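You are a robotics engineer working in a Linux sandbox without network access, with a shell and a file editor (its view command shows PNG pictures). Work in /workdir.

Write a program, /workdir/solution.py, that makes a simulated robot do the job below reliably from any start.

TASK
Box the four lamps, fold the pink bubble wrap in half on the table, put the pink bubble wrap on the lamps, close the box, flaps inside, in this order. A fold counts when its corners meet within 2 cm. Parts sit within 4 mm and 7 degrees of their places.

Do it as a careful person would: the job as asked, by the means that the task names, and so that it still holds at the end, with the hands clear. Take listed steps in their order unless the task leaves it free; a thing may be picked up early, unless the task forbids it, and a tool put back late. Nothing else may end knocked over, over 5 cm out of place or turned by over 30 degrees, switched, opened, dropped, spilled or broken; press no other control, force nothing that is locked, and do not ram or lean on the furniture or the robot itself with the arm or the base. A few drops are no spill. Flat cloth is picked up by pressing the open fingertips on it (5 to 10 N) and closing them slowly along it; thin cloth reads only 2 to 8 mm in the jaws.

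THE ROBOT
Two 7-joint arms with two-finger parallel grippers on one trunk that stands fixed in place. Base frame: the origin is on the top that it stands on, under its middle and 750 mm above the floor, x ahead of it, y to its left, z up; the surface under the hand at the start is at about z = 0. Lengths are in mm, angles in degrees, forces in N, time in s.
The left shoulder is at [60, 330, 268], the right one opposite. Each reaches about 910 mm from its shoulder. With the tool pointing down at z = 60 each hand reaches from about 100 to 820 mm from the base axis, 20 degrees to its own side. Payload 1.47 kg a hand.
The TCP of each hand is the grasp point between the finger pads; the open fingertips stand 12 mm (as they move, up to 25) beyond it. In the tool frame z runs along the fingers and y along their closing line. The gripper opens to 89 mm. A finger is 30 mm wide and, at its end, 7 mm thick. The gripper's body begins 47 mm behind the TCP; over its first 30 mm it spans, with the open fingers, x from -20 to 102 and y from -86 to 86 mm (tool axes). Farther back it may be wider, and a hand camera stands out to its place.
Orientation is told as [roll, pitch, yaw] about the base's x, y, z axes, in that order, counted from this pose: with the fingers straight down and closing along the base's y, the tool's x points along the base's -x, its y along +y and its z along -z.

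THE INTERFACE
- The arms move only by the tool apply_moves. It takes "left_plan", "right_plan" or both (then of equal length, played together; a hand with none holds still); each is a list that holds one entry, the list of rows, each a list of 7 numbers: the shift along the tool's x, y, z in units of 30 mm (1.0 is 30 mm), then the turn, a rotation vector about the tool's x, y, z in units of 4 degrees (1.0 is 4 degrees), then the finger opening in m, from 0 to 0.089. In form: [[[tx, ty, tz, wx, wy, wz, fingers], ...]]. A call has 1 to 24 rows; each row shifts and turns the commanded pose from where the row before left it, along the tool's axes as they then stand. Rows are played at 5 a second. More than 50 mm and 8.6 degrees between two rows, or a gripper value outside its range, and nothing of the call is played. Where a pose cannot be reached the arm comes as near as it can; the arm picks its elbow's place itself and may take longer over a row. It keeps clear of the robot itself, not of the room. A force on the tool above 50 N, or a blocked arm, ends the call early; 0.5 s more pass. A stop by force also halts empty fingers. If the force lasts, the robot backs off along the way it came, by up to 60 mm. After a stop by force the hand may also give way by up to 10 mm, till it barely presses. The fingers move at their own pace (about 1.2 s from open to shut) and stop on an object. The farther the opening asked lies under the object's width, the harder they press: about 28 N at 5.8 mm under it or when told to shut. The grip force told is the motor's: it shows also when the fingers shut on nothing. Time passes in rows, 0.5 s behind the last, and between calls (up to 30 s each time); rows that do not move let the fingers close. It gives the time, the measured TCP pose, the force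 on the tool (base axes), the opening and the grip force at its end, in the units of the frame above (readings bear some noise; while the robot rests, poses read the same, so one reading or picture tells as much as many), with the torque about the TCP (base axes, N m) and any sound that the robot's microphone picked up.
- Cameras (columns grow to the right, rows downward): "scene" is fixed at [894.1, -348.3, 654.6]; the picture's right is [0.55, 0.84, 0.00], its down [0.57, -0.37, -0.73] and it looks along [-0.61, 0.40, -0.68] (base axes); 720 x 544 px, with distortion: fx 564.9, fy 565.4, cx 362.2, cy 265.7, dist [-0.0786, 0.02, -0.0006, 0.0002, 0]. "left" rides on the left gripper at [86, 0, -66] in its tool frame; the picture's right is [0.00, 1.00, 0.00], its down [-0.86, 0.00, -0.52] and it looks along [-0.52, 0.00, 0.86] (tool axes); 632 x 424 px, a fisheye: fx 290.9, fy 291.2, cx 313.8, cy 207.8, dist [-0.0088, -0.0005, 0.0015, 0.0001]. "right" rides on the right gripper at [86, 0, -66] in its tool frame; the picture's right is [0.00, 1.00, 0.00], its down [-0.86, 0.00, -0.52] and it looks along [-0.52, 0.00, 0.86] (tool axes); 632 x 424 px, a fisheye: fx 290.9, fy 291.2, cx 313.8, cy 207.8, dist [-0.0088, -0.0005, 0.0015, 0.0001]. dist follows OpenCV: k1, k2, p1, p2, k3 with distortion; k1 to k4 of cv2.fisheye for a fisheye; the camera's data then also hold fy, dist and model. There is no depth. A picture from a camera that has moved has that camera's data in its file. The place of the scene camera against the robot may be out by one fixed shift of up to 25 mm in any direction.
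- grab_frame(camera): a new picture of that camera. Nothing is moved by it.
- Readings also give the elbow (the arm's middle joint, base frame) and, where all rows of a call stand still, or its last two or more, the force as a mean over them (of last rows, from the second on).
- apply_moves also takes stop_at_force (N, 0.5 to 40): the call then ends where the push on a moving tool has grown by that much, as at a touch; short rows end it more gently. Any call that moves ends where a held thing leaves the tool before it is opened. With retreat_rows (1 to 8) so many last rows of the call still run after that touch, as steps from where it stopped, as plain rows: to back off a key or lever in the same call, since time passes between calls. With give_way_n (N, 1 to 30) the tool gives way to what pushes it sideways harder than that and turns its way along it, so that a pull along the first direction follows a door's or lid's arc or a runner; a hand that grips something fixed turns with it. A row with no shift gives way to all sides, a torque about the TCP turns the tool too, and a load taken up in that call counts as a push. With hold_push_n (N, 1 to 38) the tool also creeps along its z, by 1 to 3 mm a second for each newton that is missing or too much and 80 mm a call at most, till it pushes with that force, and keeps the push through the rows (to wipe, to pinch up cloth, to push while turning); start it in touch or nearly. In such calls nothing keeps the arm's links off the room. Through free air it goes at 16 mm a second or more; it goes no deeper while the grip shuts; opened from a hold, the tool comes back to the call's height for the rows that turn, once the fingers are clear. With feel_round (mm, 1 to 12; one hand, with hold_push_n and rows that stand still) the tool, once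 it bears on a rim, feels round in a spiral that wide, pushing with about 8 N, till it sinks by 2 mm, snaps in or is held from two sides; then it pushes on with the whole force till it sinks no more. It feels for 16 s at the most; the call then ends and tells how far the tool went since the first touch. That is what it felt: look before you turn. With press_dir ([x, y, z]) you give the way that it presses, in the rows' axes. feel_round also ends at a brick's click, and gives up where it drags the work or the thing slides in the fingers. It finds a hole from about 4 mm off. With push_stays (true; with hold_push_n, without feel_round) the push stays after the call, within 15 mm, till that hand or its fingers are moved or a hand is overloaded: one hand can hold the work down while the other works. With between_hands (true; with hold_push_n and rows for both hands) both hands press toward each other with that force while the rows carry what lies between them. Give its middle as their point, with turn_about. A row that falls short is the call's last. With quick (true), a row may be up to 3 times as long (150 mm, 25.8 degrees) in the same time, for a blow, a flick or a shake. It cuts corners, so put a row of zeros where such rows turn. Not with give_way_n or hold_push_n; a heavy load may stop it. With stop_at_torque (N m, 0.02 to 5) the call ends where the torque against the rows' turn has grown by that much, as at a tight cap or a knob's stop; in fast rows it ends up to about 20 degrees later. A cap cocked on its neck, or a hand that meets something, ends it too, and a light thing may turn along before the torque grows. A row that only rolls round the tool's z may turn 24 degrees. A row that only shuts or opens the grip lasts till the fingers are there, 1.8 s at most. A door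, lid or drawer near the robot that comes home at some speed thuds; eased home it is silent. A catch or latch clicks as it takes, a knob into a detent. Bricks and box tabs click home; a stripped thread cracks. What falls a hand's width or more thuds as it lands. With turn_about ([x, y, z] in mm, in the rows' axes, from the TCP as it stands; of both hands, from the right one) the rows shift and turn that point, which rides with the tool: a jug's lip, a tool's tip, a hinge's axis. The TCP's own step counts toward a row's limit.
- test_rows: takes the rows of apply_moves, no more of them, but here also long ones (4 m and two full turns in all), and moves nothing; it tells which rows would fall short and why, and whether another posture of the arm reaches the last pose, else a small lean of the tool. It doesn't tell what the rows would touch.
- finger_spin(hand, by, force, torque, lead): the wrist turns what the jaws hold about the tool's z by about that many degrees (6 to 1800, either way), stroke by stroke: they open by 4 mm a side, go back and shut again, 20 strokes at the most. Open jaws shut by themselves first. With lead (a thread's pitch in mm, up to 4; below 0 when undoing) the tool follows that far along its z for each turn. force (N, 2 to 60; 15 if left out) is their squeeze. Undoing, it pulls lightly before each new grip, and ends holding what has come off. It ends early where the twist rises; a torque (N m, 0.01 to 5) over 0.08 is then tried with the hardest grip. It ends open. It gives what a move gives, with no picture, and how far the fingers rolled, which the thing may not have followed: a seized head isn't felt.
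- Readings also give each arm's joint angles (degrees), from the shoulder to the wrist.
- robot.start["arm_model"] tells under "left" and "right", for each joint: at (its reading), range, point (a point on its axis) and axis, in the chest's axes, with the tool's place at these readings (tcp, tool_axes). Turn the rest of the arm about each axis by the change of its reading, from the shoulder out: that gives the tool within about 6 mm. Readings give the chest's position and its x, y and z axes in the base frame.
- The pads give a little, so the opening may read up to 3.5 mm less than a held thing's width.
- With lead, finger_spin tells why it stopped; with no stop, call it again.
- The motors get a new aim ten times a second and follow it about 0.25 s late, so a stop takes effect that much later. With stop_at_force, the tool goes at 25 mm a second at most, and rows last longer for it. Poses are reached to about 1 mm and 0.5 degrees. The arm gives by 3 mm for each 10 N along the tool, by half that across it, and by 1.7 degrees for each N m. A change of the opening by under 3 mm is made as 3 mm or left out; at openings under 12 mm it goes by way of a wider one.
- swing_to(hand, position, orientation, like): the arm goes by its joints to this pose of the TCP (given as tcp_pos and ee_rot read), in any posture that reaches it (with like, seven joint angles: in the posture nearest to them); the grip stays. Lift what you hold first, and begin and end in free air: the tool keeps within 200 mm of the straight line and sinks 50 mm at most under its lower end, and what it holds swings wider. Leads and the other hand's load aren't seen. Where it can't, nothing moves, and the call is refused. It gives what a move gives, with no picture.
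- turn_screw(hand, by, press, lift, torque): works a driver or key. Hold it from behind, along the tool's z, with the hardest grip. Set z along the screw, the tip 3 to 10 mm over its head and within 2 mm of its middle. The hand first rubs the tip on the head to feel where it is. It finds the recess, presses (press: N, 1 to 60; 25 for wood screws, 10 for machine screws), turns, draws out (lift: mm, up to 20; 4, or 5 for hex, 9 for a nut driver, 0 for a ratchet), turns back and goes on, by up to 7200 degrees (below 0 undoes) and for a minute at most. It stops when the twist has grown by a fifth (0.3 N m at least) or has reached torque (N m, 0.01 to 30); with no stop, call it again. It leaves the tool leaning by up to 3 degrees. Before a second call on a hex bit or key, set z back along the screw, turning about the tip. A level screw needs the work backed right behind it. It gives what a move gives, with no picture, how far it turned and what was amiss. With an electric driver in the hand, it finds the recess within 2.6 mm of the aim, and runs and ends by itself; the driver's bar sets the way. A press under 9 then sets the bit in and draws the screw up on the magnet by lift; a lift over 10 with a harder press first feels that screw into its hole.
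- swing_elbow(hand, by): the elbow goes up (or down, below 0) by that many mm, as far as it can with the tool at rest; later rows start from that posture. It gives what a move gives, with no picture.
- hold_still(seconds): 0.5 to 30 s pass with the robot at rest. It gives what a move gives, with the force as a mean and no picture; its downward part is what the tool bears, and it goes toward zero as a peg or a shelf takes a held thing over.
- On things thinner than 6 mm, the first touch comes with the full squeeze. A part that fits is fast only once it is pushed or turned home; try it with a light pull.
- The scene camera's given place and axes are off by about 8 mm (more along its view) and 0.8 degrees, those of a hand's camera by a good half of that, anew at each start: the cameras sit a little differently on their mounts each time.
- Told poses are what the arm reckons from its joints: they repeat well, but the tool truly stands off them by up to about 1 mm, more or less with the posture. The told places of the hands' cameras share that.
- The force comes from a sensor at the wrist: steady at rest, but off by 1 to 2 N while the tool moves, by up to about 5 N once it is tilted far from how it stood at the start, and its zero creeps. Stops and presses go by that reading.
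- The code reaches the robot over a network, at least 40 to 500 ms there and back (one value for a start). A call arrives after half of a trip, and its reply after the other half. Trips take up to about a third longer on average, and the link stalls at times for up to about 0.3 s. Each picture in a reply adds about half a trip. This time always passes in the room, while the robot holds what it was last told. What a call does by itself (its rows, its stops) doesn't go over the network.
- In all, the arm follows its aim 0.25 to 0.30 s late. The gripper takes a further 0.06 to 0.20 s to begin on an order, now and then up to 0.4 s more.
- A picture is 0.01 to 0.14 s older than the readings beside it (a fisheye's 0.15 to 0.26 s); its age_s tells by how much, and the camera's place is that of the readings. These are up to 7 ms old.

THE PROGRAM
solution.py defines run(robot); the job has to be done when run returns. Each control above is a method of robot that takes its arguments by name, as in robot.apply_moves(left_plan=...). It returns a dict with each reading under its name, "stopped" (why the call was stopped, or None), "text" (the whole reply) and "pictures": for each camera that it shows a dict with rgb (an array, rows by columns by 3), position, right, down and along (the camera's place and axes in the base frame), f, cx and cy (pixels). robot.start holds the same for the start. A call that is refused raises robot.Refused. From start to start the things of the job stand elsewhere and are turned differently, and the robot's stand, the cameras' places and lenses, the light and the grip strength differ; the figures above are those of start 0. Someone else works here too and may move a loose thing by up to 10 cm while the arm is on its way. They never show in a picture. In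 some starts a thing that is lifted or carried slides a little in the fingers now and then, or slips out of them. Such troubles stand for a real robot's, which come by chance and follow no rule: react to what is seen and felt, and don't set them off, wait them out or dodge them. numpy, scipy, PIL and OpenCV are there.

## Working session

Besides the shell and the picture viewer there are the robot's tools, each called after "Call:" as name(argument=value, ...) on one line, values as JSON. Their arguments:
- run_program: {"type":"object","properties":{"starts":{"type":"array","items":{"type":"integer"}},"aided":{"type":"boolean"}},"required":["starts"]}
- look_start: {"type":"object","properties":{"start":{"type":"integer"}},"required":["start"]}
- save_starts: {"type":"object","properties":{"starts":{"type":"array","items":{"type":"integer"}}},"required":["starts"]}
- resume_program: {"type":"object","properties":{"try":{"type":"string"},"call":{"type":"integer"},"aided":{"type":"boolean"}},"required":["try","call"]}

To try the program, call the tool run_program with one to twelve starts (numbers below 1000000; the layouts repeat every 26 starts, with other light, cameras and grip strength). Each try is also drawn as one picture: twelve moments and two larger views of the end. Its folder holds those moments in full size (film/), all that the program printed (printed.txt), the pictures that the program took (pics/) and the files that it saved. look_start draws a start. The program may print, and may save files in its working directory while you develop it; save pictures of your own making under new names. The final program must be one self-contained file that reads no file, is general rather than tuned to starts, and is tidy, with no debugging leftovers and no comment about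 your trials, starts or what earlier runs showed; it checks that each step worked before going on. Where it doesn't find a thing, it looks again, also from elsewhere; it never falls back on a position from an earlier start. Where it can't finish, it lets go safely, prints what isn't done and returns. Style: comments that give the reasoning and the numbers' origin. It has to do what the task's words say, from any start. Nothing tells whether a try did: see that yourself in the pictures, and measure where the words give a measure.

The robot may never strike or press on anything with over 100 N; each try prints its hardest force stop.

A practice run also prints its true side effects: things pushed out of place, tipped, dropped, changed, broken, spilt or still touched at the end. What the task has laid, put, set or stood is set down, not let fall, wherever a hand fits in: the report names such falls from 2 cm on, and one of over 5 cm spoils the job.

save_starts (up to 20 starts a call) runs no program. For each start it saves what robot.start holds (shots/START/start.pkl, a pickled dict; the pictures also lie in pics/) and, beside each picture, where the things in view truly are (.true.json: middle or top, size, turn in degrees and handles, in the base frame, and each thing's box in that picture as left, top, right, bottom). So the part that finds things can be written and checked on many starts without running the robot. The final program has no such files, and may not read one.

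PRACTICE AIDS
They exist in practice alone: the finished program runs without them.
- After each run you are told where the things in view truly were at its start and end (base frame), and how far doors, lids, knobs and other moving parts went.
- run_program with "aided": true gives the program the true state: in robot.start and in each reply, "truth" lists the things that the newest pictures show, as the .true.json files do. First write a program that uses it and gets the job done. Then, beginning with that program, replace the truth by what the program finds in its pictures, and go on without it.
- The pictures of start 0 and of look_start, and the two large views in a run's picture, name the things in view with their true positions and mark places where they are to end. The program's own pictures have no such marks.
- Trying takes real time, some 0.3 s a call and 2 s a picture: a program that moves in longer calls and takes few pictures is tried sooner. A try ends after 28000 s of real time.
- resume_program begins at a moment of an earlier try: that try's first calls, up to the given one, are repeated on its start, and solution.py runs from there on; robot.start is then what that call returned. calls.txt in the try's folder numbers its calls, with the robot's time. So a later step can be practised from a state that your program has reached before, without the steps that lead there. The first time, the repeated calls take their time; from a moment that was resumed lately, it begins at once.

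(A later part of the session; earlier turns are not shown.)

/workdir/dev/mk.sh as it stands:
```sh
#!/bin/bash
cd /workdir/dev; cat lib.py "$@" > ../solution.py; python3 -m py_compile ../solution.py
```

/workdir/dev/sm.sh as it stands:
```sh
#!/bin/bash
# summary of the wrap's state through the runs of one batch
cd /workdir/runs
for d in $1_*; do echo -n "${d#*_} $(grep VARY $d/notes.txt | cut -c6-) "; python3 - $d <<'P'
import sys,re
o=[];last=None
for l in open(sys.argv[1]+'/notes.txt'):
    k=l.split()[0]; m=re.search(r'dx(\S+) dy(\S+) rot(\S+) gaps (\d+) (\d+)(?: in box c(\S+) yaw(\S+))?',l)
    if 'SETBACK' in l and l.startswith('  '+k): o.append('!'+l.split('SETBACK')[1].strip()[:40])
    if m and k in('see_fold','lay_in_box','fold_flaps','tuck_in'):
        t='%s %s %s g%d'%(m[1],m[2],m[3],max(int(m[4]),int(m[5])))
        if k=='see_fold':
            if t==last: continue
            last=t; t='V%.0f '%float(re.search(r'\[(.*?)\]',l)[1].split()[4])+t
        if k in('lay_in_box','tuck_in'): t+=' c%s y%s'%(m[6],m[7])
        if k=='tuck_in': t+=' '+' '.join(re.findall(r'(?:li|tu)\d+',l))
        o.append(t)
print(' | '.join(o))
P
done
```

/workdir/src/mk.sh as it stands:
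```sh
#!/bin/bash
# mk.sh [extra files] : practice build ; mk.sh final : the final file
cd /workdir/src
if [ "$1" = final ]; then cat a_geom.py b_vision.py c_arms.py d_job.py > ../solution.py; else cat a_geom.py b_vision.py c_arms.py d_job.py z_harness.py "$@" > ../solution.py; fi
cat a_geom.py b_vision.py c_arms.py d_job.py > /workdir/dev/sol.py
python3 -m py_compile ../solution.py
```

Call:
run_program(starts=[19,17,7,21,23,25,3,13], aided=true)

```text
start 19: the program ran to its end; ended at 542 s after 293 calls; force stops 0; side effects: none; picture: runs/049_start19/film.png
truly, at the start (base frame, mm): mailer box middle [389.0, -183.0, 30.0], turned -36.0 degrees; long wrapped lamp middle [320.0, 247.0, 21.0], turned -91.0 degrees; short wrapped lamp middle [310.0, 180.0, 21.0], turned -88.0 degrees; long wrapped lamp middle [344.0, 110.0, 21.0], turned -85.0 degrees; long wrapped lamp middle [255.0, 21.0, 21.0], turned -77.0 degrees; pink bubble wrap middle [540.0, 115.0, 2.0], its own corners [[458.0, 270.0, 2.0], [458.0, -40.0, 3.0], [622.0, -40.0, 2.0], [623.0, 270.0, 2.0]], 100% lying open; table top [350.0, 50.0, 0.0], turned -90.0 degrees; lamps top [389.0, -183.0, 45.0], turned -36.0 degrees; mailer box right flap middle [499.0, -259.0, 76.0], turned to 152.3 degrees (shut 0.0, open 180.0); mailer box lid middle [494.0, -38.0, 53.0], turned to 185.6 degrees (shut 0.0, open 180.0); mailer box left flap middle [280.0, -102.0, 49.0], turned to 194.3 degrees (shut 0.0, open 180.0); white weighing tray middle [295.0, 358.0, 13.0], turned -90.0 degrees; marker pen middle [460.0, 470.0, 9.0], turned -70.0 degrees; mailer box tuck flap middle [549.0, 39.0, 59.0], turned to 68.0 degrees (shut 90.0, open 0.0); green pass sticker middle [350.0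, 458.0, 1.0], turned -70.0 degrees; green pass sticker middle [300.0, 455.0, 1.0], turned -80.0 degrees
truly, at the end (base frame, mm): mailer box middle [483.0, -77.0, 30.0], turned -4.0 degrees; long wrapped lamp middle [554.0, -85.0, 24.0], turned -4.0 degrees; short wrapped lamp middle [466.0, -77.0, 24.0], turned -7.0 degrees; long wrapped lamp middle [512.0, -80.0, 24.0], turned -7.0 degrees; long wrapped lamp middle [411.0, -71.0, 24.0], turned -1.0 degrees; pink bubble wrap middle [484.0, -71.0, 49.0], its own corners [[402.0, -129.0, 42.0], [394.0, -138.0, 46.0], [559.0, -138.0, 50.0], [565.0, -150.0, 46.0]], 50% lying open; table top [350.0, 50.0, 0.0], turned -90.0 degrees; lamps top [483.0, -77.0, 45.0], turned -4.0 degrees; mailer box left flap middle [421.0, -69.0, 59.0], turned to 1.0 degrees (shut 0.0, open 180.0); mailer box lid middle [484.0, -75.0, 62.0], turned to 0.3 degrees (shut 0.0, open 180.0); mailer box right flap middle [546.0, -79.0, 59.0], turned to 1.0 degrees (shut 0.0, open 180.0); parcel scale tare button middle [238.0, 591.0, 19.0], slid to -0.0 (shut 0.0, open 2.0); parcel scale middle [345.0, 665.0, 9.0], turned -90.0 degrees; green pass sticker middle [250.0, 451.0, 1.0], turned -90.0 degrees; green pass sticker middle [300.0, 455.0, 1.0], turned -80.0 degrees; sticker sheet middle [300.0, 455.0, 0.0], turned -86.0 degrees
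truly, parts that move: mailer box right flap turns from 0 (shut) to 180 (open) degrees: 152.3 at the start, -0 to 152.9 on the way, 1 at the end; mailer box lid turns from 0 (shut) to 180 (open) degrees: 185.6 at the start, 0.3 to 191.4 on the way, 0.3 at the end; mailer box left flap turns from 0 (shut) to 180 (open) degrees: 194.3 at the start, -0 to 194.9 on the way, 1 at the end; mailer box tuck flap turns from 90 (shut) to 0 (open) degrees: 68 at the start, 10 to 87.5 on the way, 87.5 at the end; parcel scale tare button slides from 0 (shut) to 2 (open) mm: -0 at the start, -0 to -0 on the way, -0 at the end
Done.
END wrap top57 dx-6 dy+1 rot+20 gaps 13 14 in box c(0,6) yaw-3 (

start 17: the program ran to its end; ended at 664 s after 295 calls; force stops 0; side effects: none; picture: runs/049_start17/film.png
truly, at the start (base frame, mm): mailer box middle [308.0, -190.0, 30.0], turned -4.0 degrees; long wrapped lamp middle [290.0, 257.0, 21.0], turned -88.0 degrees; short wrapped lamp middle [310.0, 180.0, 21.0], turned -88.0 degrees; long wrapped lamp middle [276.0, 110.0, 21.0], turned -85.0 degrees; long wrapped lamp middle [216.0, 10.0, 21.0], turned -84.0 degrees; pink bubble wrap middle [540.0, 115.0, 2.0], its own corners [[458.0, 270.0, 2.0], [458.0, -40.0, 3.0], [622.0, -40.0, 2.0], [622.0, 270.0, 2.0]], 100% lying open; table top [350.0, 50.0, 0.0], turned -90.0 degrees; lamps top [308.0, -190.0, 45.0], turned -4.0 degrees; mailer box right flap middle [441.0, -197.0, 76.0], turned to 152.1 degrees (shut 0.0, open 180.0); mailer box lid middle [322.0, -10.0, 60.0], turned to 180.9 degrees (shut 0.0, open 180.0); mailer box tuck flap middle [328.0, 83.0, 74.0], turned to 68.0 degrees (shut 90.0, open 0.0); white weighing tray middle [295.0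, 358.0, 13.0], turned -90.0 degrees; mailer box left flap middle [172.0, -177.0, 58.0], turned to 180.1 degrees (shut 0.0, open 180.0); green pass sticker middle [350.0, 459.0, 1.0], turned -70.0 degrees; marker pen middle [460.0, 470.0, 9.0], turned -70.0 degrees; green pass sticker middle [300.0, 455.0, 1.0], turned -80.0 degrees
truly, at the end (base frame, mm): mailer box middle [480.0, -84.0, 30.0], turned -1.0 degrees; long wrapped lamp middle [552.0, -86.0, 24.0], turned -1.0 degrees; short wrapped lamp middle [462.0, -85.0, 24.0], turned -4.0 degrees; long wrapped lamp middle [508.0, -85.0, 24.0], turned -4.0 degrees; long wrapped lamp middle [408.0, -78.0, 24.0], turned 3.0 degrees; pink bubble wrap middle [485.0, -79.0, 49.0], its own corners [[406.0, -148.0, 41.0], [408.0, -157.0, 45.0], [571.0, -136.0, 50.0], [571.0, -150.0, 45.0]], 50% lying open; table top [350.0, 50.0, 0.0], turned -90.0 degrees; lamps top [480.0, -84.0, 45.0], turned -1.0 degrees; mailer box left flap middle [417.0, -80.0, 59.0], turned to 1.0 degrees (shut 0.0, open 180.0); mailer box lid middle [480.0, -82.0, 63.0], turned to 0.7 degrees (shut 0.0, open 180.0); mailer box right flap middle [543.0, -82.0, 59.0], turned to 1.0 degrees (shut 0.0, open 180.0); parcel scale tare button middle [237.0, 591.0, 19.0], slid to -0.0 (shut 0.0, open 2.0); parcel scale middle [345.0, 665.0, 9.0], turned -90.0 degrees; green pass sticker middle [250.0, 451.0, 1.0], turned -90.0 degrees; green pass sticker middle [300.0, 455.0, 1.0], turned -80.0 degrees; sticker sheet middle [300.0, 455.0, 0.0], turned -86.0 degrees
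truly, parts that move: mailer box right flap turns from 0 (shut) to 180 (open) degrees: 152.1 at the start, -0 to 152.7 on the way, 1 at the end; mailer box lid turns from 0 (shut) to 180 (open) degrees: 180.9 at the start, 0.7 to 188.2 on the way, 0.7 at the end; mailer box tuck flap turns from 90 (shut) to 0 (open) degrees: 68 at the start, 37.1 to 87.9 on the way, 87.8 at the end; mailer box left flap turns from 0 (shut) to 180 (open) degrees: 180.1 at the start, -0 to 180.7 on the way, 1 at the end; parcel scale tare button slides from 0 (shut) to 2 (open) mm: -0 at the start, -0 to -0 on the way, -0 at the end
Done.
END wrap top57 dx+1 dy+2 rot+21 gaps 10 15 in box c(4,5) yaw0 (-

start 7: the program ran to its end; ended at 559 s after 296 calls; force stops 0; side effects: none; picture: runs/049_start7/film.png
truly, at the start (base frame, mm): mailer box middle [328.0, -61.0, 30.0], turned -14.0 degrees; long wrapped lamp middle [340.0, 361.0, 21.0], turned -89.0 degrees; short wrapped lamp middle [361.0, 277.0, 21.0], turned -94.0 degrees; long wrapped lamp middle [310.0, 210.0, 21.0], turned -88.0 degrees; long wrapped lamp middle [216.0, 98.0, 21.0], turned 87.0 degrees; pink bubble wrap middle [540.0, 215.0, 2.0], its own corners [[458.0, 370.0, 2.0], [458.0, 60.0, 3.0], [623.0, 60.0, 2.0], [623.0, 370.0, 2.0]], 100% lying open; table top [350.0, 150.0, 0.0], turned -90.0 degrees; lamps top [328.0, -61.0, 45.0], turned -14.0 degrees; mailer box right flap middle [458.0, -91.0, 76.0], turned to 152.1 degrees (shut 0.0, open 180.0); mailer box lid middle [372.0, 113.0, 60.0], turned to 180.9 degrees (shut 0.0, open 180.0); mailer box tuck flap middle [394.0, 204.0, 74.0], turned to 68.0 degrees (shut 90.0, open 0.0); mailer box left flap middle [196.0,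 -26.0, 58.0], turned to 180.1 degrees (shut 0.0, open 180.0); white weighing tray middle [295.0, 458.0, 13.0], turned -90.0 degrees; green pass sticker middle [350.0, 558.0, 1.0], turned -70.0 degrees; green pass sticker middle [300.0, 555.0, 1.0], turned -80.0 degrees; sticker sheet middle [300.0, 555.0, 0.0], turned -86.0 degrees
truly, at the end (base frame, mm): mailer box middle [480.0, 14.0, 30.0], turned 0.0 degrees; long wrapped lamp middle [551.0, 13.0, 24.0], turned 3.0 degrees; short wrapped lamp middle [462.0, 10.0, 24.0], turned -4.0 degrees; long wrapped lamp middle [508.0, 13.0, 24.0], turned -1.0 degrees; long wrapped lamp middle [409.0, 15.0, 24.0], turned -178.0 degrees; pink bubble wrap middle [482.0, 20.0, 49.0], its own corners [[407.0, -54.0, 41.0], [403.0, -57.0, 46.0], [566.0, -35.0, 50.0], [572.0, -52.0, 45.0]], 50% lying open; table top [350.0, 150.0, 0.0], turned -90.0 degrees; lamps top [480.0, 14.0, 45.0], turned 0.0 degrees; mailer box left flap middle [417.0, 17.0, 59.0], turned to 1.0 degrees (shut 0.0, open 180.0); mailer box lid middle [480.0, 16.0, 62.0], turned to 0.1 degrees (shut 0.0, open 180.0); mailer box right flap middle [543.0, 16.0, 59.0], turned to 1.0 degrees (shut 0.0, open 180.0); parcel scale tare button middle [238.0, 691.0, 19.0], slid to -0.0 (shut 0.0, open 2.0); green pass sticker middle [250.0, 551.0, 1.0], turned -90.0 degrees; green pass sticker middle [300.0, 555.0, 1.0], turned -80.0 degrees; sticker sheet middle [300.0, 555.0, 0.0], turned -86.0 degrees; green pass sticker middle [350.0, 558.0, 1.0], turned -70.0 degrees
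truly, parts that move: mailer box right flap turns from 0 (shut) to 180 (open) degrees: 152.1 at the start, -0 to 152.7 on the way, 1 at the end; mailer box lid turns from 0 (shut) to 180 (open) degrees: 180.9 at the start, 0.1 to 185.1 on the way, 0.1 at the end; mailer box tuck flap turns from 90 (shut) to 0 (open) degrees: 68 at the start, 16.3 to 87.6 on the way, 87.2 at the end; mailer box left flap turns from 0 (shut) to 180 (open) degrees: 180.1 at the start, -0 to 180.7 on the way, 1 at the end; parcel scale tare button slides from 0 (shut) to 2 (open) mm: -0 at the start, -0 to -0 on the way, -0 at the end
Done.
END wrap top57 dx-4 dy+8 rot+19 gaps 7 19 in box c(2,6) yaw0 (-7

start 21: the program ran to its end; ended at 505 s after 284 calls; force stops 0; side effects: none; picture: runs/049_start21/film.png
truly, at the start (base frame, mm): mailer box middle [405.0, -177.0, 30.0], turned -4.0 degrees; long wrapped lamp middle [313.0, 263.0, 21.0], turned -88.0 degrees; short wrapped lamp middle [304.0, 190.0, 21.0], turned -94.0 degrees; long wrapped lamp middle [301.0, 103.0, 21.0], turned -91.0 degrees; long wrapped lamp middle [293.0, 28.0, 21.0], turned -100.0 degrees; pink bubble wrap middle [540.0, 115.0, 2.0], its own corners [[458.0, 270.0, 2.0], [458.0, -40.0, 3.0], [622.0, -40.0, 2.0], [622.0, 270.0, 2.0]], 100% lying open; lamps top [405.0, -177.0, 45.0], turned -4.0 degrees; mailer box lid middle [418.0, 3.0, 60.0], turned to 180.9 degrees (shut 0.0, open 180.0); mailer box tuck flap middle [424.0, 96.0, 74.0], turned to 68.0 degrees (shut 90.0, open 0.0); mailer box left flap middle [268.0, -164.0, 58.0], turned to 180.1 degrees (shut 0.0, open 180.0); mailer box right flap middle [537.0, -184.0, 76.0], turned to 152.1 degrees (shut 0.0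, open 180.0); white weighing tray middle [295.0, 358.0, 13.0], turned -90.0 degrees; green pass sticker middle [350.0, 459.0, 1.0], turned -70.0 degrees; marker pen middle [460.0, 470.0, 9.0], turned -70.0 degrees; green pass sticker middle [300.0, 455.0, 1.0], turned -80.0 degrees; sticker sheet middle [300.0, 455.0, 0.0], turned -86.0 degrees
truly, at the end (base frame, mm): mailer box middle [481.0, -73.0, 30.0], turned 0.0 degrees; long wrapped lamp middle [552.0, -76.0, 24.0], turned 0.0 degrees; short wrapped lamp middle [462.0, -76.0, 24.0], turned -4.0 degrees; long wrapped lamp middle [509.0, -75.0, 24.0], turned -3.0 degrees; long wrapped lamp middle [409.0, -73.0, 24.0], turned 3.0 degrees; pink bubble wrap middle [479.0, -72.0, 49.0], its own corners [[399.0, -139.0, 42.0], [396.0, -144.0, 46.0], [560.0, -131.0, 50.0], [564.0, -149.0, 46.0]], 50% lying open; table top [350.0, 50.0, 0.0], turned -90.0 degrees; lamps top [481.0, -73.0, 45.0], turned 0.0 degrees; mailer box left flap middle [418.0, -71.0, 59.0], turned to 1.0 degrees (shut 0.0, open 180.0); mailer box lid middle [481.0, -71.0, 62.0], turned to 0.0 degrees (shut 0.0, open 180.0); mailer box right flap middle [544.0, -70.0, 59.0], turned to 1.0 degrees (shut 0.0, open 180.0); parcel scale tare button middle [237.0, 591.0, 19.0], slid to -0.0 (shut 0.0, open 2.0); parcel scale middle [345.0, 665.0, 9.0], turned -90.0 degrees; green pass sticker middle [250.0, 451.0, 1.0], turned -90.0 degrees; green pass sticker middle [300.0, 455.0, 1.0], turned -80.0 degrees; sticker sheet middle [300.0, 455.0, 0.0], turned -86.0 degrees
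truly, parts that move: mailer box lid turns from 0 (shut) to 180 (open) degrees: 180.9 at the start, 0 to 188.5 on the way, 0 at the end; mailer box tuck flap turns from 90 (shut) to 0 (open) degrees: 68 at the start, 10.1 to 87.1 on the way, 87.1 at the end; mailer box left flap turns from 0 (shut) to 180 (open) degrees: 180.1 at the start, -0 to 180.6 on the way, 1 at the end; mailer box right flap turns from 0 (shut) to 180 (open) degrees: 152.1 at the start, -0 to 152.6 on the way, 1 at the end; parcel scale tare button slides from 0 (shut) to 2 (open) mm: -0 at the start, -0 to -0 on the way, -0 at the end
Done.
END wrap top57 dx-3 dy+6 rot+22 gaps 7 19 in box c(-2,0) yaw-3 (

start 23: the program ran to its end; ended at 601 s after 284 calls; force stops 0; side effects: none; picture: runs/049_start23/film.png
truly, at the start (base frame, mm): mailer box middle [335.0, -221.0, 30.0], turned -11.0 degrees; long wrapped lamp middle [295.0, 203.0, 21.0], turned -90.0 degrees; short wrapped lamp middle [350.0, 132.0, 21.0], turned -90.0 degrees; long wrapped lamp middle [278.0, 55.0, 21.0], turned -93.0 degrees; pink bubble wrap middle [540.0, 65.0, 2.0], its own corners [[458.0, 220.0, 2.0], [457.0, -90.0, 3.0], [622.0, -90.0, 2.0], [623.0, 220.0, 2.0]], 100% lying open; lamps top [335.0, -221.0, 45.0], turned -11.0 degrees; mailer box tuck flap middle [388.0, 48.0, 74.0], turned to 68.0 degrees (shut 90.0, open 0.0); mailer box lid middle [371.0, -44.0, 60.0], turned to 180.9 degrees (shut 0.0, open 180.0); mailer box right flap middle [466.0, -244.0, 76.0], turned to 152.1 degrees (shut 0.0, open 180.0); mailer box left flap middle [201.0, -192.0, 58.0], turned to 180.1 degrees (shut 0.0, open 180.0); white weighing tray middle [295.0, 308.0, 13.0], turned -90.0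 degrees; marker pen middle [460.0, 420.0, 9.0], turned -70.0 degrees; green pass sticker middle [350.0, 408.0, 1.0], turned -70.0 degrees; green pass sticker middle [300.0, 405.0, 1.0], turned -80.0 degrees; sticker sheet middle [300.0, 405.0, 0.0], turned -86.0 degrees; green pass sticker middle [250.0, 401.0, 1.0], turned -90.0 degrees
truly, at the end (base frame, mm): mailer box middle [480.0, -129.0, 30.0], turned 0.0 degrees; long wrapped lamp middle [552.0, -131.0, 24.0], turned 1.0 degrees; short wrapped lamp middle [463.0, -131.0, 24.0], turned -3.0 degrees; long wrapped lamp middle [509.0, -131.0, 24.0], turned -2.0 degrees; long wrapped lamp middle [408.0, -128.0, 24.0], turned 4.0 degrees; pink bubble wrap middle [476.0, -130.0, 49.0], its own corners [[394.0, -195.0, 42.0], [390.0, -199.0, 46.0], [555.0, -195.0, 50.0], [558.0, -209.0, 45.0]], 50% lying open; table top [350.0, 0.0, 0.0], turned -90.0 degrees; lamps top [480.0, -129.0, 45.0], turned 0.0 degrees; mailer box left flap middle [418.0, -126.0, 59.0], turned to 1.0 degrees (shut 0.0, open 180.0); mailer box lid middle [480.0, -127.0, 62.0], turned to 0.4 degrees (shut 0.0, open 180.0); mailer box right flap middle [543.0, -127.0, 59.0], turned to 1.0 degrees (shut 0.0, open 180.0); parcel scale tare button middle [238.0, 541.0, 19.0], slid to -0.0 (shut 0.0, open 2.0); parcel scale middle [345.0, 615.0, 9.0], turned -90.0 degrees; green pass sticker middle [250.0, 401.0, 1.0], turned -90.0 degrees; green pass sticker middle [300.0, 405.0, 1.0], turned -80.0 degrees; sticker sheet middle [300.0, 405.0, 0.0], turned -86.0 degrees
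truly, parts that move: mailer box tuck flap turns from 90 (shut) to 0 (open) degrees: 68 at the start, 4.2 to 87.5 on the way, 87.5 at the end; mailer box lid turns from 0 (shut) to 180 (open) degrees: 180.9 at the start, 0.2 to 186.1 on the way, 0.4 at the end; mailer box right flap turns from 0 (shut) to 180 (open) degrees: 152.1 at the start, -0 to 152.7 on the way, 1 at the end; mailer box left flap turns from 0 (shut) to 180 (open) degrees: 180.1 at the start, -0 to 180.7 on the way, 1 at the end; parcel scale tare button slides from 0 (shut) to 2 (open) mm: -0 at the start, -0 to -0 on the way, -0 at the end
Done.
END wrap top57 dx-4 dy+4 rot+17 gaps 7 15 in box c(-4,-1) yaw-4

start 25: the program ran to its end; ended at 528 s after 296 calls; force stops 0; side effects: none; picture: runs/049_start25/film.png
truly, at the start (base frame, mm): mailer box middle [360.0, -186.0, 30.0], turned -7.0 degrees; long wrapped lamp middle [335.0, 258.0, 21.0], turned -90.0 degrees; short wrapped lamp middle [374.0, 181.0, 21.0], turned -94.0 degrees; long wrapped lamp middle [226.0, 103.0, 21.0], turned -98.0 degrees; long wrapped lamp middle [327.0, -2.0, 21.0], turned 114.0 degrees; pink bubble wrap middle [540.0, 115.0, 2.0], its own corners [[458.0, 270.0, 2.0], [458.0, -40.0, 3.0], [622.0, -40.0, 2.0], [623.0, 270.0, 2.0]], 100% lying open; lamps top [360.0, -186.0, 45.0], turned -7.0 degrees; mailer box right flap middle [492.0, -201.0, 76.0], turned to 152.1 degrees (shut 0.0, open 180.0); mailer box tuck flap middle [393.0, 85.0, 74.0], turned to 68.0 degrees (shut 90.0, open 0.0); mailer box lid middle [382.0, -8.0, 60.0], turned to 180.9 degrees (shut 0.0, open 180.0); mailer box left flap middle [224.0, -167.0, 58.0], turned to 180.1 degrees (shut 0.0, open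 180.0); white weighing tray middle [295.0, 358.0, 13.0], turned -90.0 degrees; green pass sticker middle [350.0, 458.0, 1.0], turned -70.0 degrees; marker pen middle [460.0, 470.0, 9.0], turned -70.0 degrees; green pass sticker middle [300.0, 455.0, 1.0], turned -80.0 degrees; sticker sheet middle [300.0, 455.0, 0.0], turned -86.0 degrees
truly, at the end (base frame, mm): mailer box middle [479.0, -76.0, 30.0], turned 0.0 degrees; long wrapped lamp middle [550.0, -79.0, 24.0], turned 2.0 degrees; short wrapped lamp middle [462.0, -80.0, 24.0], turned -2.0 degrees; long wrapped lamp middle [508.0, -78.0, 24.0], turned -2.0 degrees; long wrapped lamp middle [408.0, -77.0, 24.0], turned -178.0 degrees; pink bubble wrap middle [478.0, -71.0, 49.0], its own corners [[400.0, -140.0, 42.0], [395.0, -143.0, 46.0], [559.0, -130.0, 50.0], [565.0, -145.0, 46.0]], 51% lying open; table top [350.0, 50.0, 0.0], turned -90.0 degrees; lamps top [479.0, -76.0, 45.0], turned 0.0 degrees; mailer box left flap middle [416.0, -74.0, 59.0], turned to 1.0 degrees (shut 0.0, open 180.0); mailer box lid middle [479.0, -74.0, 62.0], turned to 0.4 degrees (shut 0.0, open 180.0); mailer box right flap middle [542.0, -74.0, 59.0], turned to 1.0 degrees (shut 0.0, open 180.0); parcel scale tare button middle [238.0, 591.0, 19.0], slid to -0.0 (shut 0.0, open 2.0); parcel scale middle [345.0, 665.0, 9.0], turned -90.0 degrees; green pass sticker middle [250.0, 451.0, 1.0], turned -90.0 degrees; green pass sticker middle [300.0, 455.0, 1.0], turned -80.0 degrees; sticker sheet middle [300.0, 455.0, 0.0], turned -86.0 degrees
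truly, parts that move: mailer box right flap turns from 0 (shut) to 180 (open) degrees: 152.1 at the start, -0 to 152.6 on the way, 1 at the end; mailer box tuck flap turns from 90 (shut) to 0 (open) degrees: 68 at the start, 0 to 87.5 on the way, 87.5 at the end; mailer box lid turns from 0 (shut) to 180 (open) degrees: 180.9 at the start, 0.1 to 185.4 on the way, 0.4 at the end; mailer box left flap turns from 0 (shut) to 180 (open) degrees: 180.1 at the start, -0 to 180.6 on the way, 1 at the end; parcel scale tare button slides from 0 (shut) to 2 (open) mm: -0 at the start, -0 to -0 on the way, -0 at the end; print key slides from 0 (shut) to 3 (open) mm: -0 at the start, -0 to -0 on the way, -0 at the end
Done.
END wrap top57 dx-5 dy+6 rot+17 gaps 7 17 in box c(-1,5) yaw-1 (

start 3: the program ran to its end; ended at 541 s after 298 calls; force stops 0; side effects: none; picture: runs/049_start3/film.png
truly, at the start (base frame, mm): mailer box middle [251.0, -189.0, 30.0], turned -74.0 degrees; long wrapped lamp middle [271.0, 253.0, 21.0], turned 85.0 degrees; short wrapped lamp middle [384.0, 180.0, 21.0], turned -91.0 degrees; long wrapped lamp middle [309.0, 111.0, 21.0], turned -95.0 degrees; long wrapped lamp middle [367.0, 4.0, 21.0], turned -78.0 degrees; pink bubble wrap middle [537.0, 158.0, 2.0], its own corners [[455.0, 313.0, 2.0], [455.0, 3.0, 3.0], [619.0, 3.0, 2.0], [620.0, 313.0, 2.0]], 100% lying open; table top [350.0, 50.0, 0.0], turned -90.0 degrees; lamps top [251.0, -189.0, 45.0], turned -74.0 degrees; mailer box lid middle [424.0, -139.0, 61.0], turned to 180.4 degrees (shut 0.0, open 180.0); mailer box tuck flap middle [513.0, -112.0, 75.0], turned to 68.0 degrees (shut 90.0, open 0.0); mailer box right flap middle [290.0, -316.0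, 76.0], turned to 152.0 degrees (shut 0.0, open 180.0); mailer box left flap middle [215.0, -56.0, 58.0], turned to 180.1 degrees (shut 0.0, open 180.0); white weighing tray middle [295.0, 358.0, 13.0], turned -90.0 degrees; marker pen middle [460.0, 470.0, 9.0], turned -70.0 degrees; green pass sticker middle [350.0, 458.0, 1.0], turned -70.0 degrees; green pass sticker middle [300.0, 455.0, 1.0], turned -80.0 degrees
truly, at the end (base frame, mm): mailer box middle [480.0, -76.0, 30.0], turned 0.0 degrees; long wrapped lamp middle [553.0, -79.0, 24.0], turned -179.0 degrees; short wrapped lamp middle [462.0, -79.0, 24.0], turned -4.0 degrees; long wrapped lamp middle [509.0, -78.0, 24.0], turned -2.0 degrees; long wrapped lamp middle [408.0, -75.0, 24.0], turned 3.0 degrees; pink bubble wrap middle [481.0, -76.0, 49.0], its own corners [[402.0, -147.0, 40.0], [396.0, -144.0, 45.0], [561.0, -137.0, 49.0], [567.0, -152.0, 43.0]], 50% lying open; table top [350.0, 50.0, 0.0], turned -90.0 degrees; lamps top [480.0, -76.0, 45.0], turned 0.0 degrees; mailer box left flap middle [418.0, -73.0, 59.0], turned to 1.0 degrees (shut 0.0, open 180.0); mailer box lid middle [480.0, -74.0, 62.0], turned to 0.2 degrees (shut 0.0, open 180.0); mailer box right flap middle [543.0, -74.0, 59.0], turned to 1.0 degrees (shut 0.0, open 180.0); parcel scale tare button middle [238.0, 591.0, 19.0], slid to -0.0 (shut 0.0, open 2.0); parcel scale middle [345.0, 665.0, 9.0], turned -90.0 degrees; green pass sticker middle [250.0, 451.0, 1.0], turned -90.0 degrees; green pass sticker middle [300.0, 455.0, 1.0], turned -80.0 degrees; sticker sheet middle [300.0, 455.0, 0.0], turned -86.0 degrees
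truly, parts that move: mailer box lid turns from 0 (shut) to 180 (open) degrees: 180.4 at the start, 0.1 to 186 on the way, 0.2 at the end; mailer box tuck flap turns from 90 (shut) to 0 (open) degrees: 68 at the start, 0 to 87.3 on the way, 87.3 at the end; mailer box right flap turns from 0 (shut) to 180 (open) degrees: 152 at the start, -0 to 152.6 on the way, 1 at the end; mailer box left flap turns from 0 (shut) to 180 (open) degrees: 180.1 at the start, -0 to 180.6 on the way, 1 at the end; parcel scale tare button slides from 0 (shut) to 2 (open) mm: -0 at the start, -0 to -0 on the way, -0 at the end
Done.
END wrap top57 dx-6 dy+8 rot+12 gaps 8 17 in box c(1,0) yaw-1 (-

start 13: the program ran to its end; ended at 533 s after 284 calls; force stops 0; side effects: none; picture: runs/049_start13/film.png
truly, at the start (base frame, mm): mailer box middle [439.0, -202.0, 30.0], turned -78.0 degrees; long wrapped lamp middle [245.0, 262.0, 21.0], turned -91.0 degrees; short wrapped lamp middle [244.0, 183.0, 21.0], turned -99.0 degrees; long wrapped lamp middle [261.0, 111.0, 21.0], turned 89.0 degrees; long wrapped lamp middle [225.0, 13.0, 21.0], turned -62.0 degrees; pink bubble wrap middle [540.0, 115.0, 2.0], its own corners [[458.0, 270.0, 2.0], [458.0, -40.0, 3.0], [622.0, -40.0, 2.0], [622.0, 270.0, 2.0]], 100% lying open; table top [350.0, 50.0, 0.0], turned -90.0 degrees; lamps top [439.0, -202.0, 45.0], turned -78.0 degrees; mailer box left flap middle [412.0, -67.0, 58.0], turned to 180.1 degrees (shut 0.0, open 180.0); mailer box lid middle [615.0, -163.0, 60.0], turned to 180.9 degrees (shut 0.0, open 180.0); white weighing tray middle [295.0, 358.0, 13.0], turned -90.0 degrees; mailer box right flap middle [470.0, -331.0, 76.0], turned to 152.1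 degrees (shut 0.0, open 180.0); marker pen middle [460.0, 470.0, 9.0], turned -70.0 degrees; mailer box tuck flap middle [706.0, -143.0, 74.0], turned to 68.0 degrees (shut 90.0, open 0.0); green pass sticker middle [350.0, 459.0, 1.0], turned -70.0 degrees; green pass sticker middle [300.0, 455.0, 1.0], turned -80.0 degrees
truly, at the end (base frame, mm): mailer box middle [479.0, -81.0, 30.0], turned 0.0 degrees; long wrapped lamp middle [550.0, -83.0, 24.0], turned 2.0 degrees; short wrapped lamp middle [460.0, -83.0, 24.0], turned -2.0 degrees; long wrapped lamp middle [507.0, -83.0, 24.0], turned 178.0 degrees; long wrapped lamp middle [407.0, -81.0, 24.0], turned 3.0 degrees; pink bubble wrap middle [483.0, -70.0, 49.0], its own corners [[406.0, -138.0, 43.0], [404.0, -147.0, 47.0], [568.0, -127.0, 50.0], [571.0, -140.0, 44.0]], 50% lying open; table top [350.0, 50.0, 0.0], turned -90.0 degrees; lamps top [479.0, -81.0, 45.0], turned 0.0 degrees; mailer box left flap middle [416.0, -78.0, 59.0], turned to 1.0 degrees (shut 0.0, open 180.0); mailer box lid middle [479.0, -79.0, 62.0], turned to 0.1 degrees (shut 0.0, open 180.0); mailer box right flap middle [542.0, -79.0, 59.0], turned to 1.0 degrees (shut 0.0, open 180.0); mailer box tuck flap middle [478.0, -167.0, 46.0], turned to 87.2 degrees (shut 90.0, open 0.0); parcel scale tare button middle [237.0, 591.0, 19.0], slid to -0.0 (shut 0.0, open 2.0); parcel scale middle [345.0, 665.0, 9.0], turned -90.0 degrees; green pass sticker middle [250.0, 451.0, 1.0], turned -90.0 degrees; green pass sticker middle [300.0, 455.0, 1.0], turned -80.0 degrees
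truly, parts that move: mailer box left flap turns from 0 (shut) to 180 (open) degrees: 180.1 at the start, -0 to 180.6 on the way, 1 at the end; mailer box lid turns from 0 (shut) to 180 (open) degrees: 180.9 at the start, 0.1 to 185.9 on the way, 0.1 at the end; mailer box right flap turns from 0 (shut) to 180 (open) degrees: 152.1 at the start, -0 to 152.6 on the way, 1 at the end; mailer box tuck flap turns from 90 (shut) to 0 (open) degrees: 68 at the start, 0 to 87.3 on the way, 87.2 at the end; parcel scale tare button slides from 0 (shut) to 2 (open) mm: -0 at the start, -0 to -0 on the way, -0 at the end; print key slides from 0 (shut) to 3 (open) mm: -0 at the start, -0 to -0 on the way, -0 at the end
Done.
END wrap top57 dx-2 dy+2 rot+21 gaps 10 15 in box c(4,11) yaw0 (
```

View /workdir/runs/049_start19/film.png

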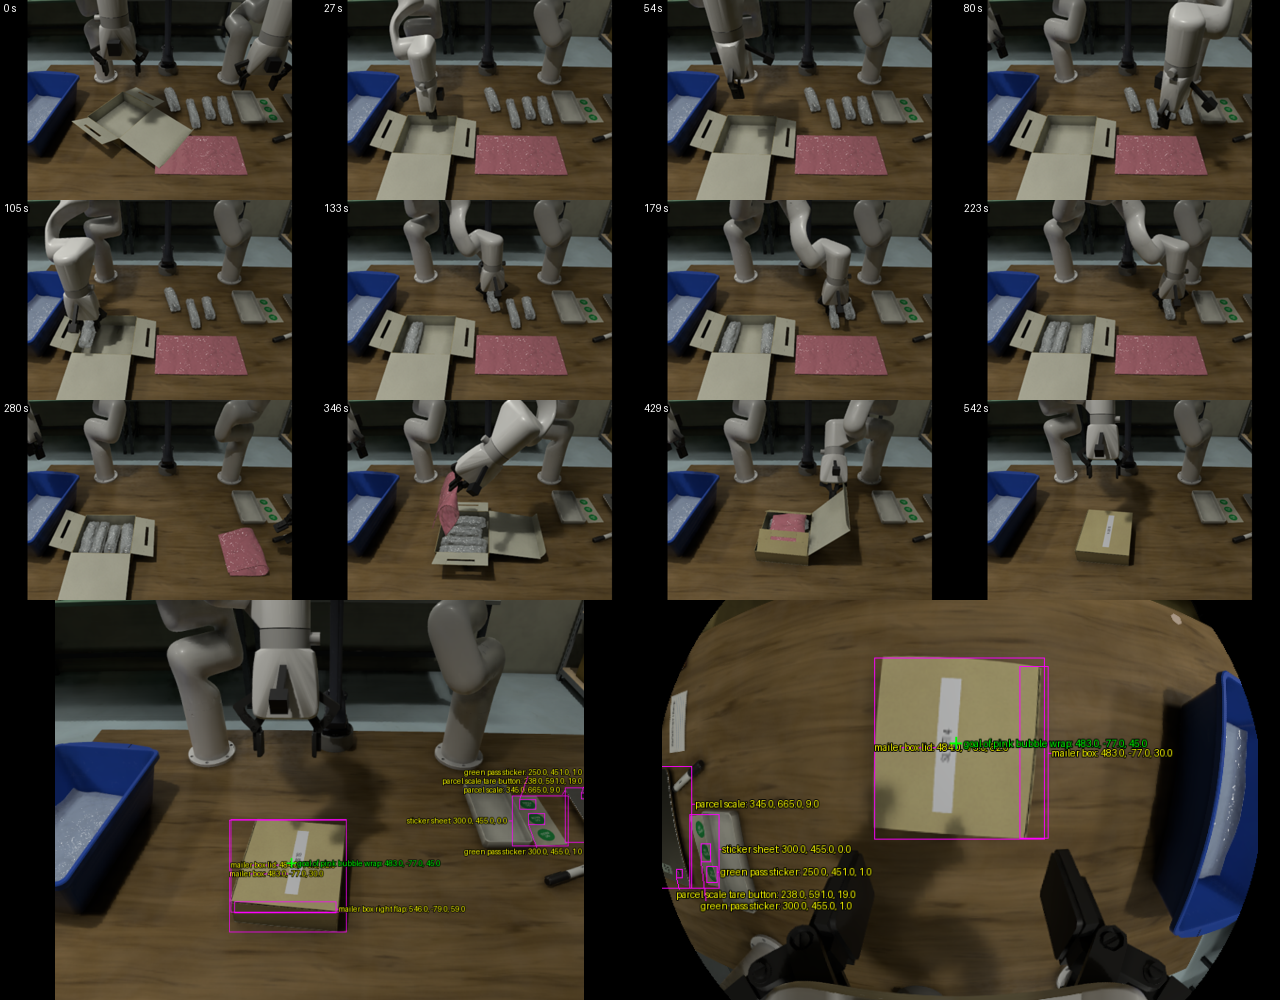

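```bash
cd /workdir; dev/sm.sh 049; grep -h "put_lamp" runs/049_*/notes.txt | awk '{printf "%s ", $6}'; echo; grep -h "lamp_offset" runs/049_*/notes.txt | awk '{printf "%s ", $4}'; echo; grep -E "raise_lid|lower_lid|see_lowered" runs/049_start19/notes.txt | sed -E 's/wrap top.*boxerr//'; grep -h "see_lowered" runs/049*/notes.txt | sed -E 's/wrap top.*boxerr//'
```

```text
start13  V135 -6 -8 +8 g14 | -4 +2 +15 g13 c(5,3) y-1 | -2 +5 +20 g17 | -2 +2 +21 g15 c(4,11) y0 li0 tu87
start17  V136 -2 -8 +9 g13 | V131 -2 +2 +11 g10 | -1 -2 +14 g9 c(6,0) y-1 | -0 +4 +18 g15 | +1 +2 +21 g15 c(4,5) y0 li1 tu88
start19  V135 -8 -8 +7 g15 | -12 -4 +9 g16 c(1,2) y-3 | -8 +4 +16 g16 | -6 +1 +20 g14 c(0,6) y-3 li0 tu88
start21  V132 -5 +8 +13 g17 | -4 +2 +17 g14 c(3,-5) y-4 | -5 +9 +20 g21 | -3 +6 +22 g19 c(-2,0) y-3 li0 tu87
start23  V133 -6 +7 +12 g16 | -5 +2 +13 g11 c(3,-5) y-4 | -4 +7 +16 g18 | -4 +4 +17 g15 c(-4,-1) y-4 li0 tu88
start25  V136 -4 -8 +11 g15 | V132 -2 +9 +14 g17 | +2 +10 +23 g22 c(7,1) y-3 | -6 +8 +15 g19 | -5 +6 +17 g17 c(-1,5) y-1 li0 tu88
start3  V134 -3 +8 +12 g16 | +2 +12 +21 g23 c(7,-2) y-4 | -6 +11 +14 g21 | -6 +8 +12 g17 c(1,0) y-1 li0 tu87
start7  V139 -3 -10 +11 g16 | V133 -3 +3 +12 g12 | -2 +2 +11 g10 c(7,0) y0 | -6 +7 +14 g16 | -4 +8 +19 g19 c(2,6) y0 li0 tu87
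4 4 4 13 4 4 4 16 4 4 4 16 7 4 4 15 4 4 4 16 4 4 4 16 4 4 4 16 28 4 4 16 
1.5 -0.0 0.3 0.8 1.6 -0.6 -0.0 0.1 1.3 0.7 0.8 1.5 2.5 0.5 -0.4 1.5 1.5 0.3 1.6 0.7 1.8 1.6 0.7 1.5 1.5 0.9 -0.2 1.4 -17.5 0.4 0.7 1.9 
    raise_lid 262-267 t432   [-5.9 -1.   2.7] le40 li167 ri35 tu68
  lower_lid 261-276 t455   [-5.9 -1.   2.7] le3 li35 ri3 tu68
  see_lowered_lid 287-293 t542 True  [-0.2 -1.2 -0.5] le1 li0 ri1 tu88
  see_lowered_lid 278-284 t532 True  [-1.2 -0.3 -0.7] le1 li0 ri1 tu87
  see_lowered_lid 289-295 t663 True  [-0.3 -0.7 -0.3] le1 li1 ri1 tu88
  see_lowered_lid 287-293 t542 True  [-0.2 -1.2 -0.5] le1 li0 ri1 tu88
  see_lowered_lid 278-284 t505 True  [-0.5 -0.   0.3] le1 li0 ri1 tu87
  see_lowered_lid 278-284 t600 True  [ 0.6 -0.3 -0.2] le1 li0 ri1 tu88
  see_lowered_lid 290-296 t528 True  [-0.7 -0.8  0.2] le1 li0 ri1 tu88
  see_lowered_lid 292-298 t541 True  [ 0.7 -0.3 -0.5] le1 li0 ri1 tu87
  see_lowered_lid 290-296 t558 True  [-0.7 -1.5 -0.6] le1 li0 ri1 tu87
```

```bash
cd /workdir; ls; cat mk.sh; wc -l src/*.py; cat src/a_geom.py
```

```text
__pycache__
dev
mk.sh
pics
runs
shots
solution.py
src
start0
x
#!/bin/bash
/workdir/src/mk.sh "$@"
  117 src/a_geom.py
  447 src/b_vision.py
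  170 src/c_arms.py
  654 src/d_job.py
   28 src/r_state.py
   22 src/res.py
   91 src/z_harness.py
 1529 total
"""Pack four wrapped lamps and a folded sheet of bubble wrap into a mailer box, and close it.

Everything is found with the two hand cameras: a coarse search by colour on a flat chart of the
table, then a fit of the thing's known outline to the edges in the picture. Every step begins
with a look and ends with a check, so a step that went wrong can simply be begun again.
Lengths are in mm, angles in degrees, forces in N.
"""
from collections import namedtuple

import cv2
import numpy as np
from scipy.optimize import least_squares
from scipy.spatial.transform import Rotation

UP = np.array([0., 0., 1.])
FINGERS_DOWN = np.diag([-1., 1., -1.])  # the tool's axes at roll = pitch = yaw = 0
SHOULDER = {'left': np.array([60., 330., 0.]), 'right': np.array([60., -330., 0.])}
OTHER = {'left': 'right', 'right': 'left'}
CAMERA_IN_TOOL = np.array([86., 0., -66.])
OPEN = 89


class Setback(Exception):
    """A step did not work out."""


# ---------------------------------------------------------------- geometry

def sind(angle):
    return np.sin(np.radians(angle))


def cosd(angle):
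    return np.cos(np.radians(angle))


def norm(vector):
    return float(np.linalg.norm(vector))


def unit(vector):
    return np.asarray(vector, float) / norm(vector)


def level(angle):
    """The level unit vector with this heading."""
    return np.array([cosd(angle), sind(angle), 0.])


def heading(vector):
    return float(np.degrees(np.arctan2(vector[1], vector[0])))


def wrapped(angle, period=360):
    return (angle + period / 2) % period - period / 2


def at_height(point, z):
    return np.array([point[0], point[1], z], float)


def apart(a, b):
    """Distance along the table."""
    return norm(np.subtract(a[:2], b[:2]))


def turn(axis, angle):
    return Rotation.from_rotvec(unit(axis) * np.radians(angle)).as_matrix()


def pointing_down(yaw):
    """Fingers down; the camera is then on the side opposite to the heading `yaw`."""
    return turn(UP, yaw) @ FINGERS_DOWN


def leaning(yaw, toward, angle):
    """As pointing_down, with the wrist leant over toward a level direction."""
    return turn(np.cross(UP, toward), angle) @ pointing_down(yaw)


def yaw_and_lean(axes):
    """Undoes leaning(): the yaw, and the lean as a rotation vector."""
    axis = np.cross(-UP, axes[:, 2])
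    lean = axis / max(norm(axis), 1e-9) * np.arctan2(norm(axis), -axes[2, 2])
    return heading(-Rotation.from_rotvec(-lean).apply(axes[:, 0])), lean


def azimuth(hand, point, axes=FINGERS_DOWN):
    """Heading from the shoulder to the wrist, which the arm model puts 247 mm behind the TCP."""
    return heading(point - axes[:, 2] * 247 - SHOULDER[hand])


def easy_yaw(hand, point, yaw):
    """Of two opposite yaws the one with the camera outward, which keeps the last joint in mid range."""
    return yaw if abs(wrapped(yaw - azimuth(hand, point))) >= 90 else yaw + 180


def tip(opening):
    """How far the fingertips stand beyond the TCP: on their 55 mm links, 12 open and 25 shut."""
    return np.sqrt(55 ** 2 - (opening / 2 - 8.9) ** 2) - 30


class Frame:
    """Level axes of a thing on the table, from the (x, y, yaw) that begins its parameters."""

    def __init__(self, pose):
        self.centre, self.yaw = at_height(pose, 0), pose[2]
        self.u, self.v = level(self.yaw), level(self.yaw + 90)

    def at(self, u, v, z):
        u, v, z = (np.asarray(k, float)[..., None] for k in (u, v, z))
        return self.centre + u * self.u + v * self.v + z * UP

    def local(self, point):
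        return (point - self.centre) @ self.u, (point - self.centre) @ self.v
```

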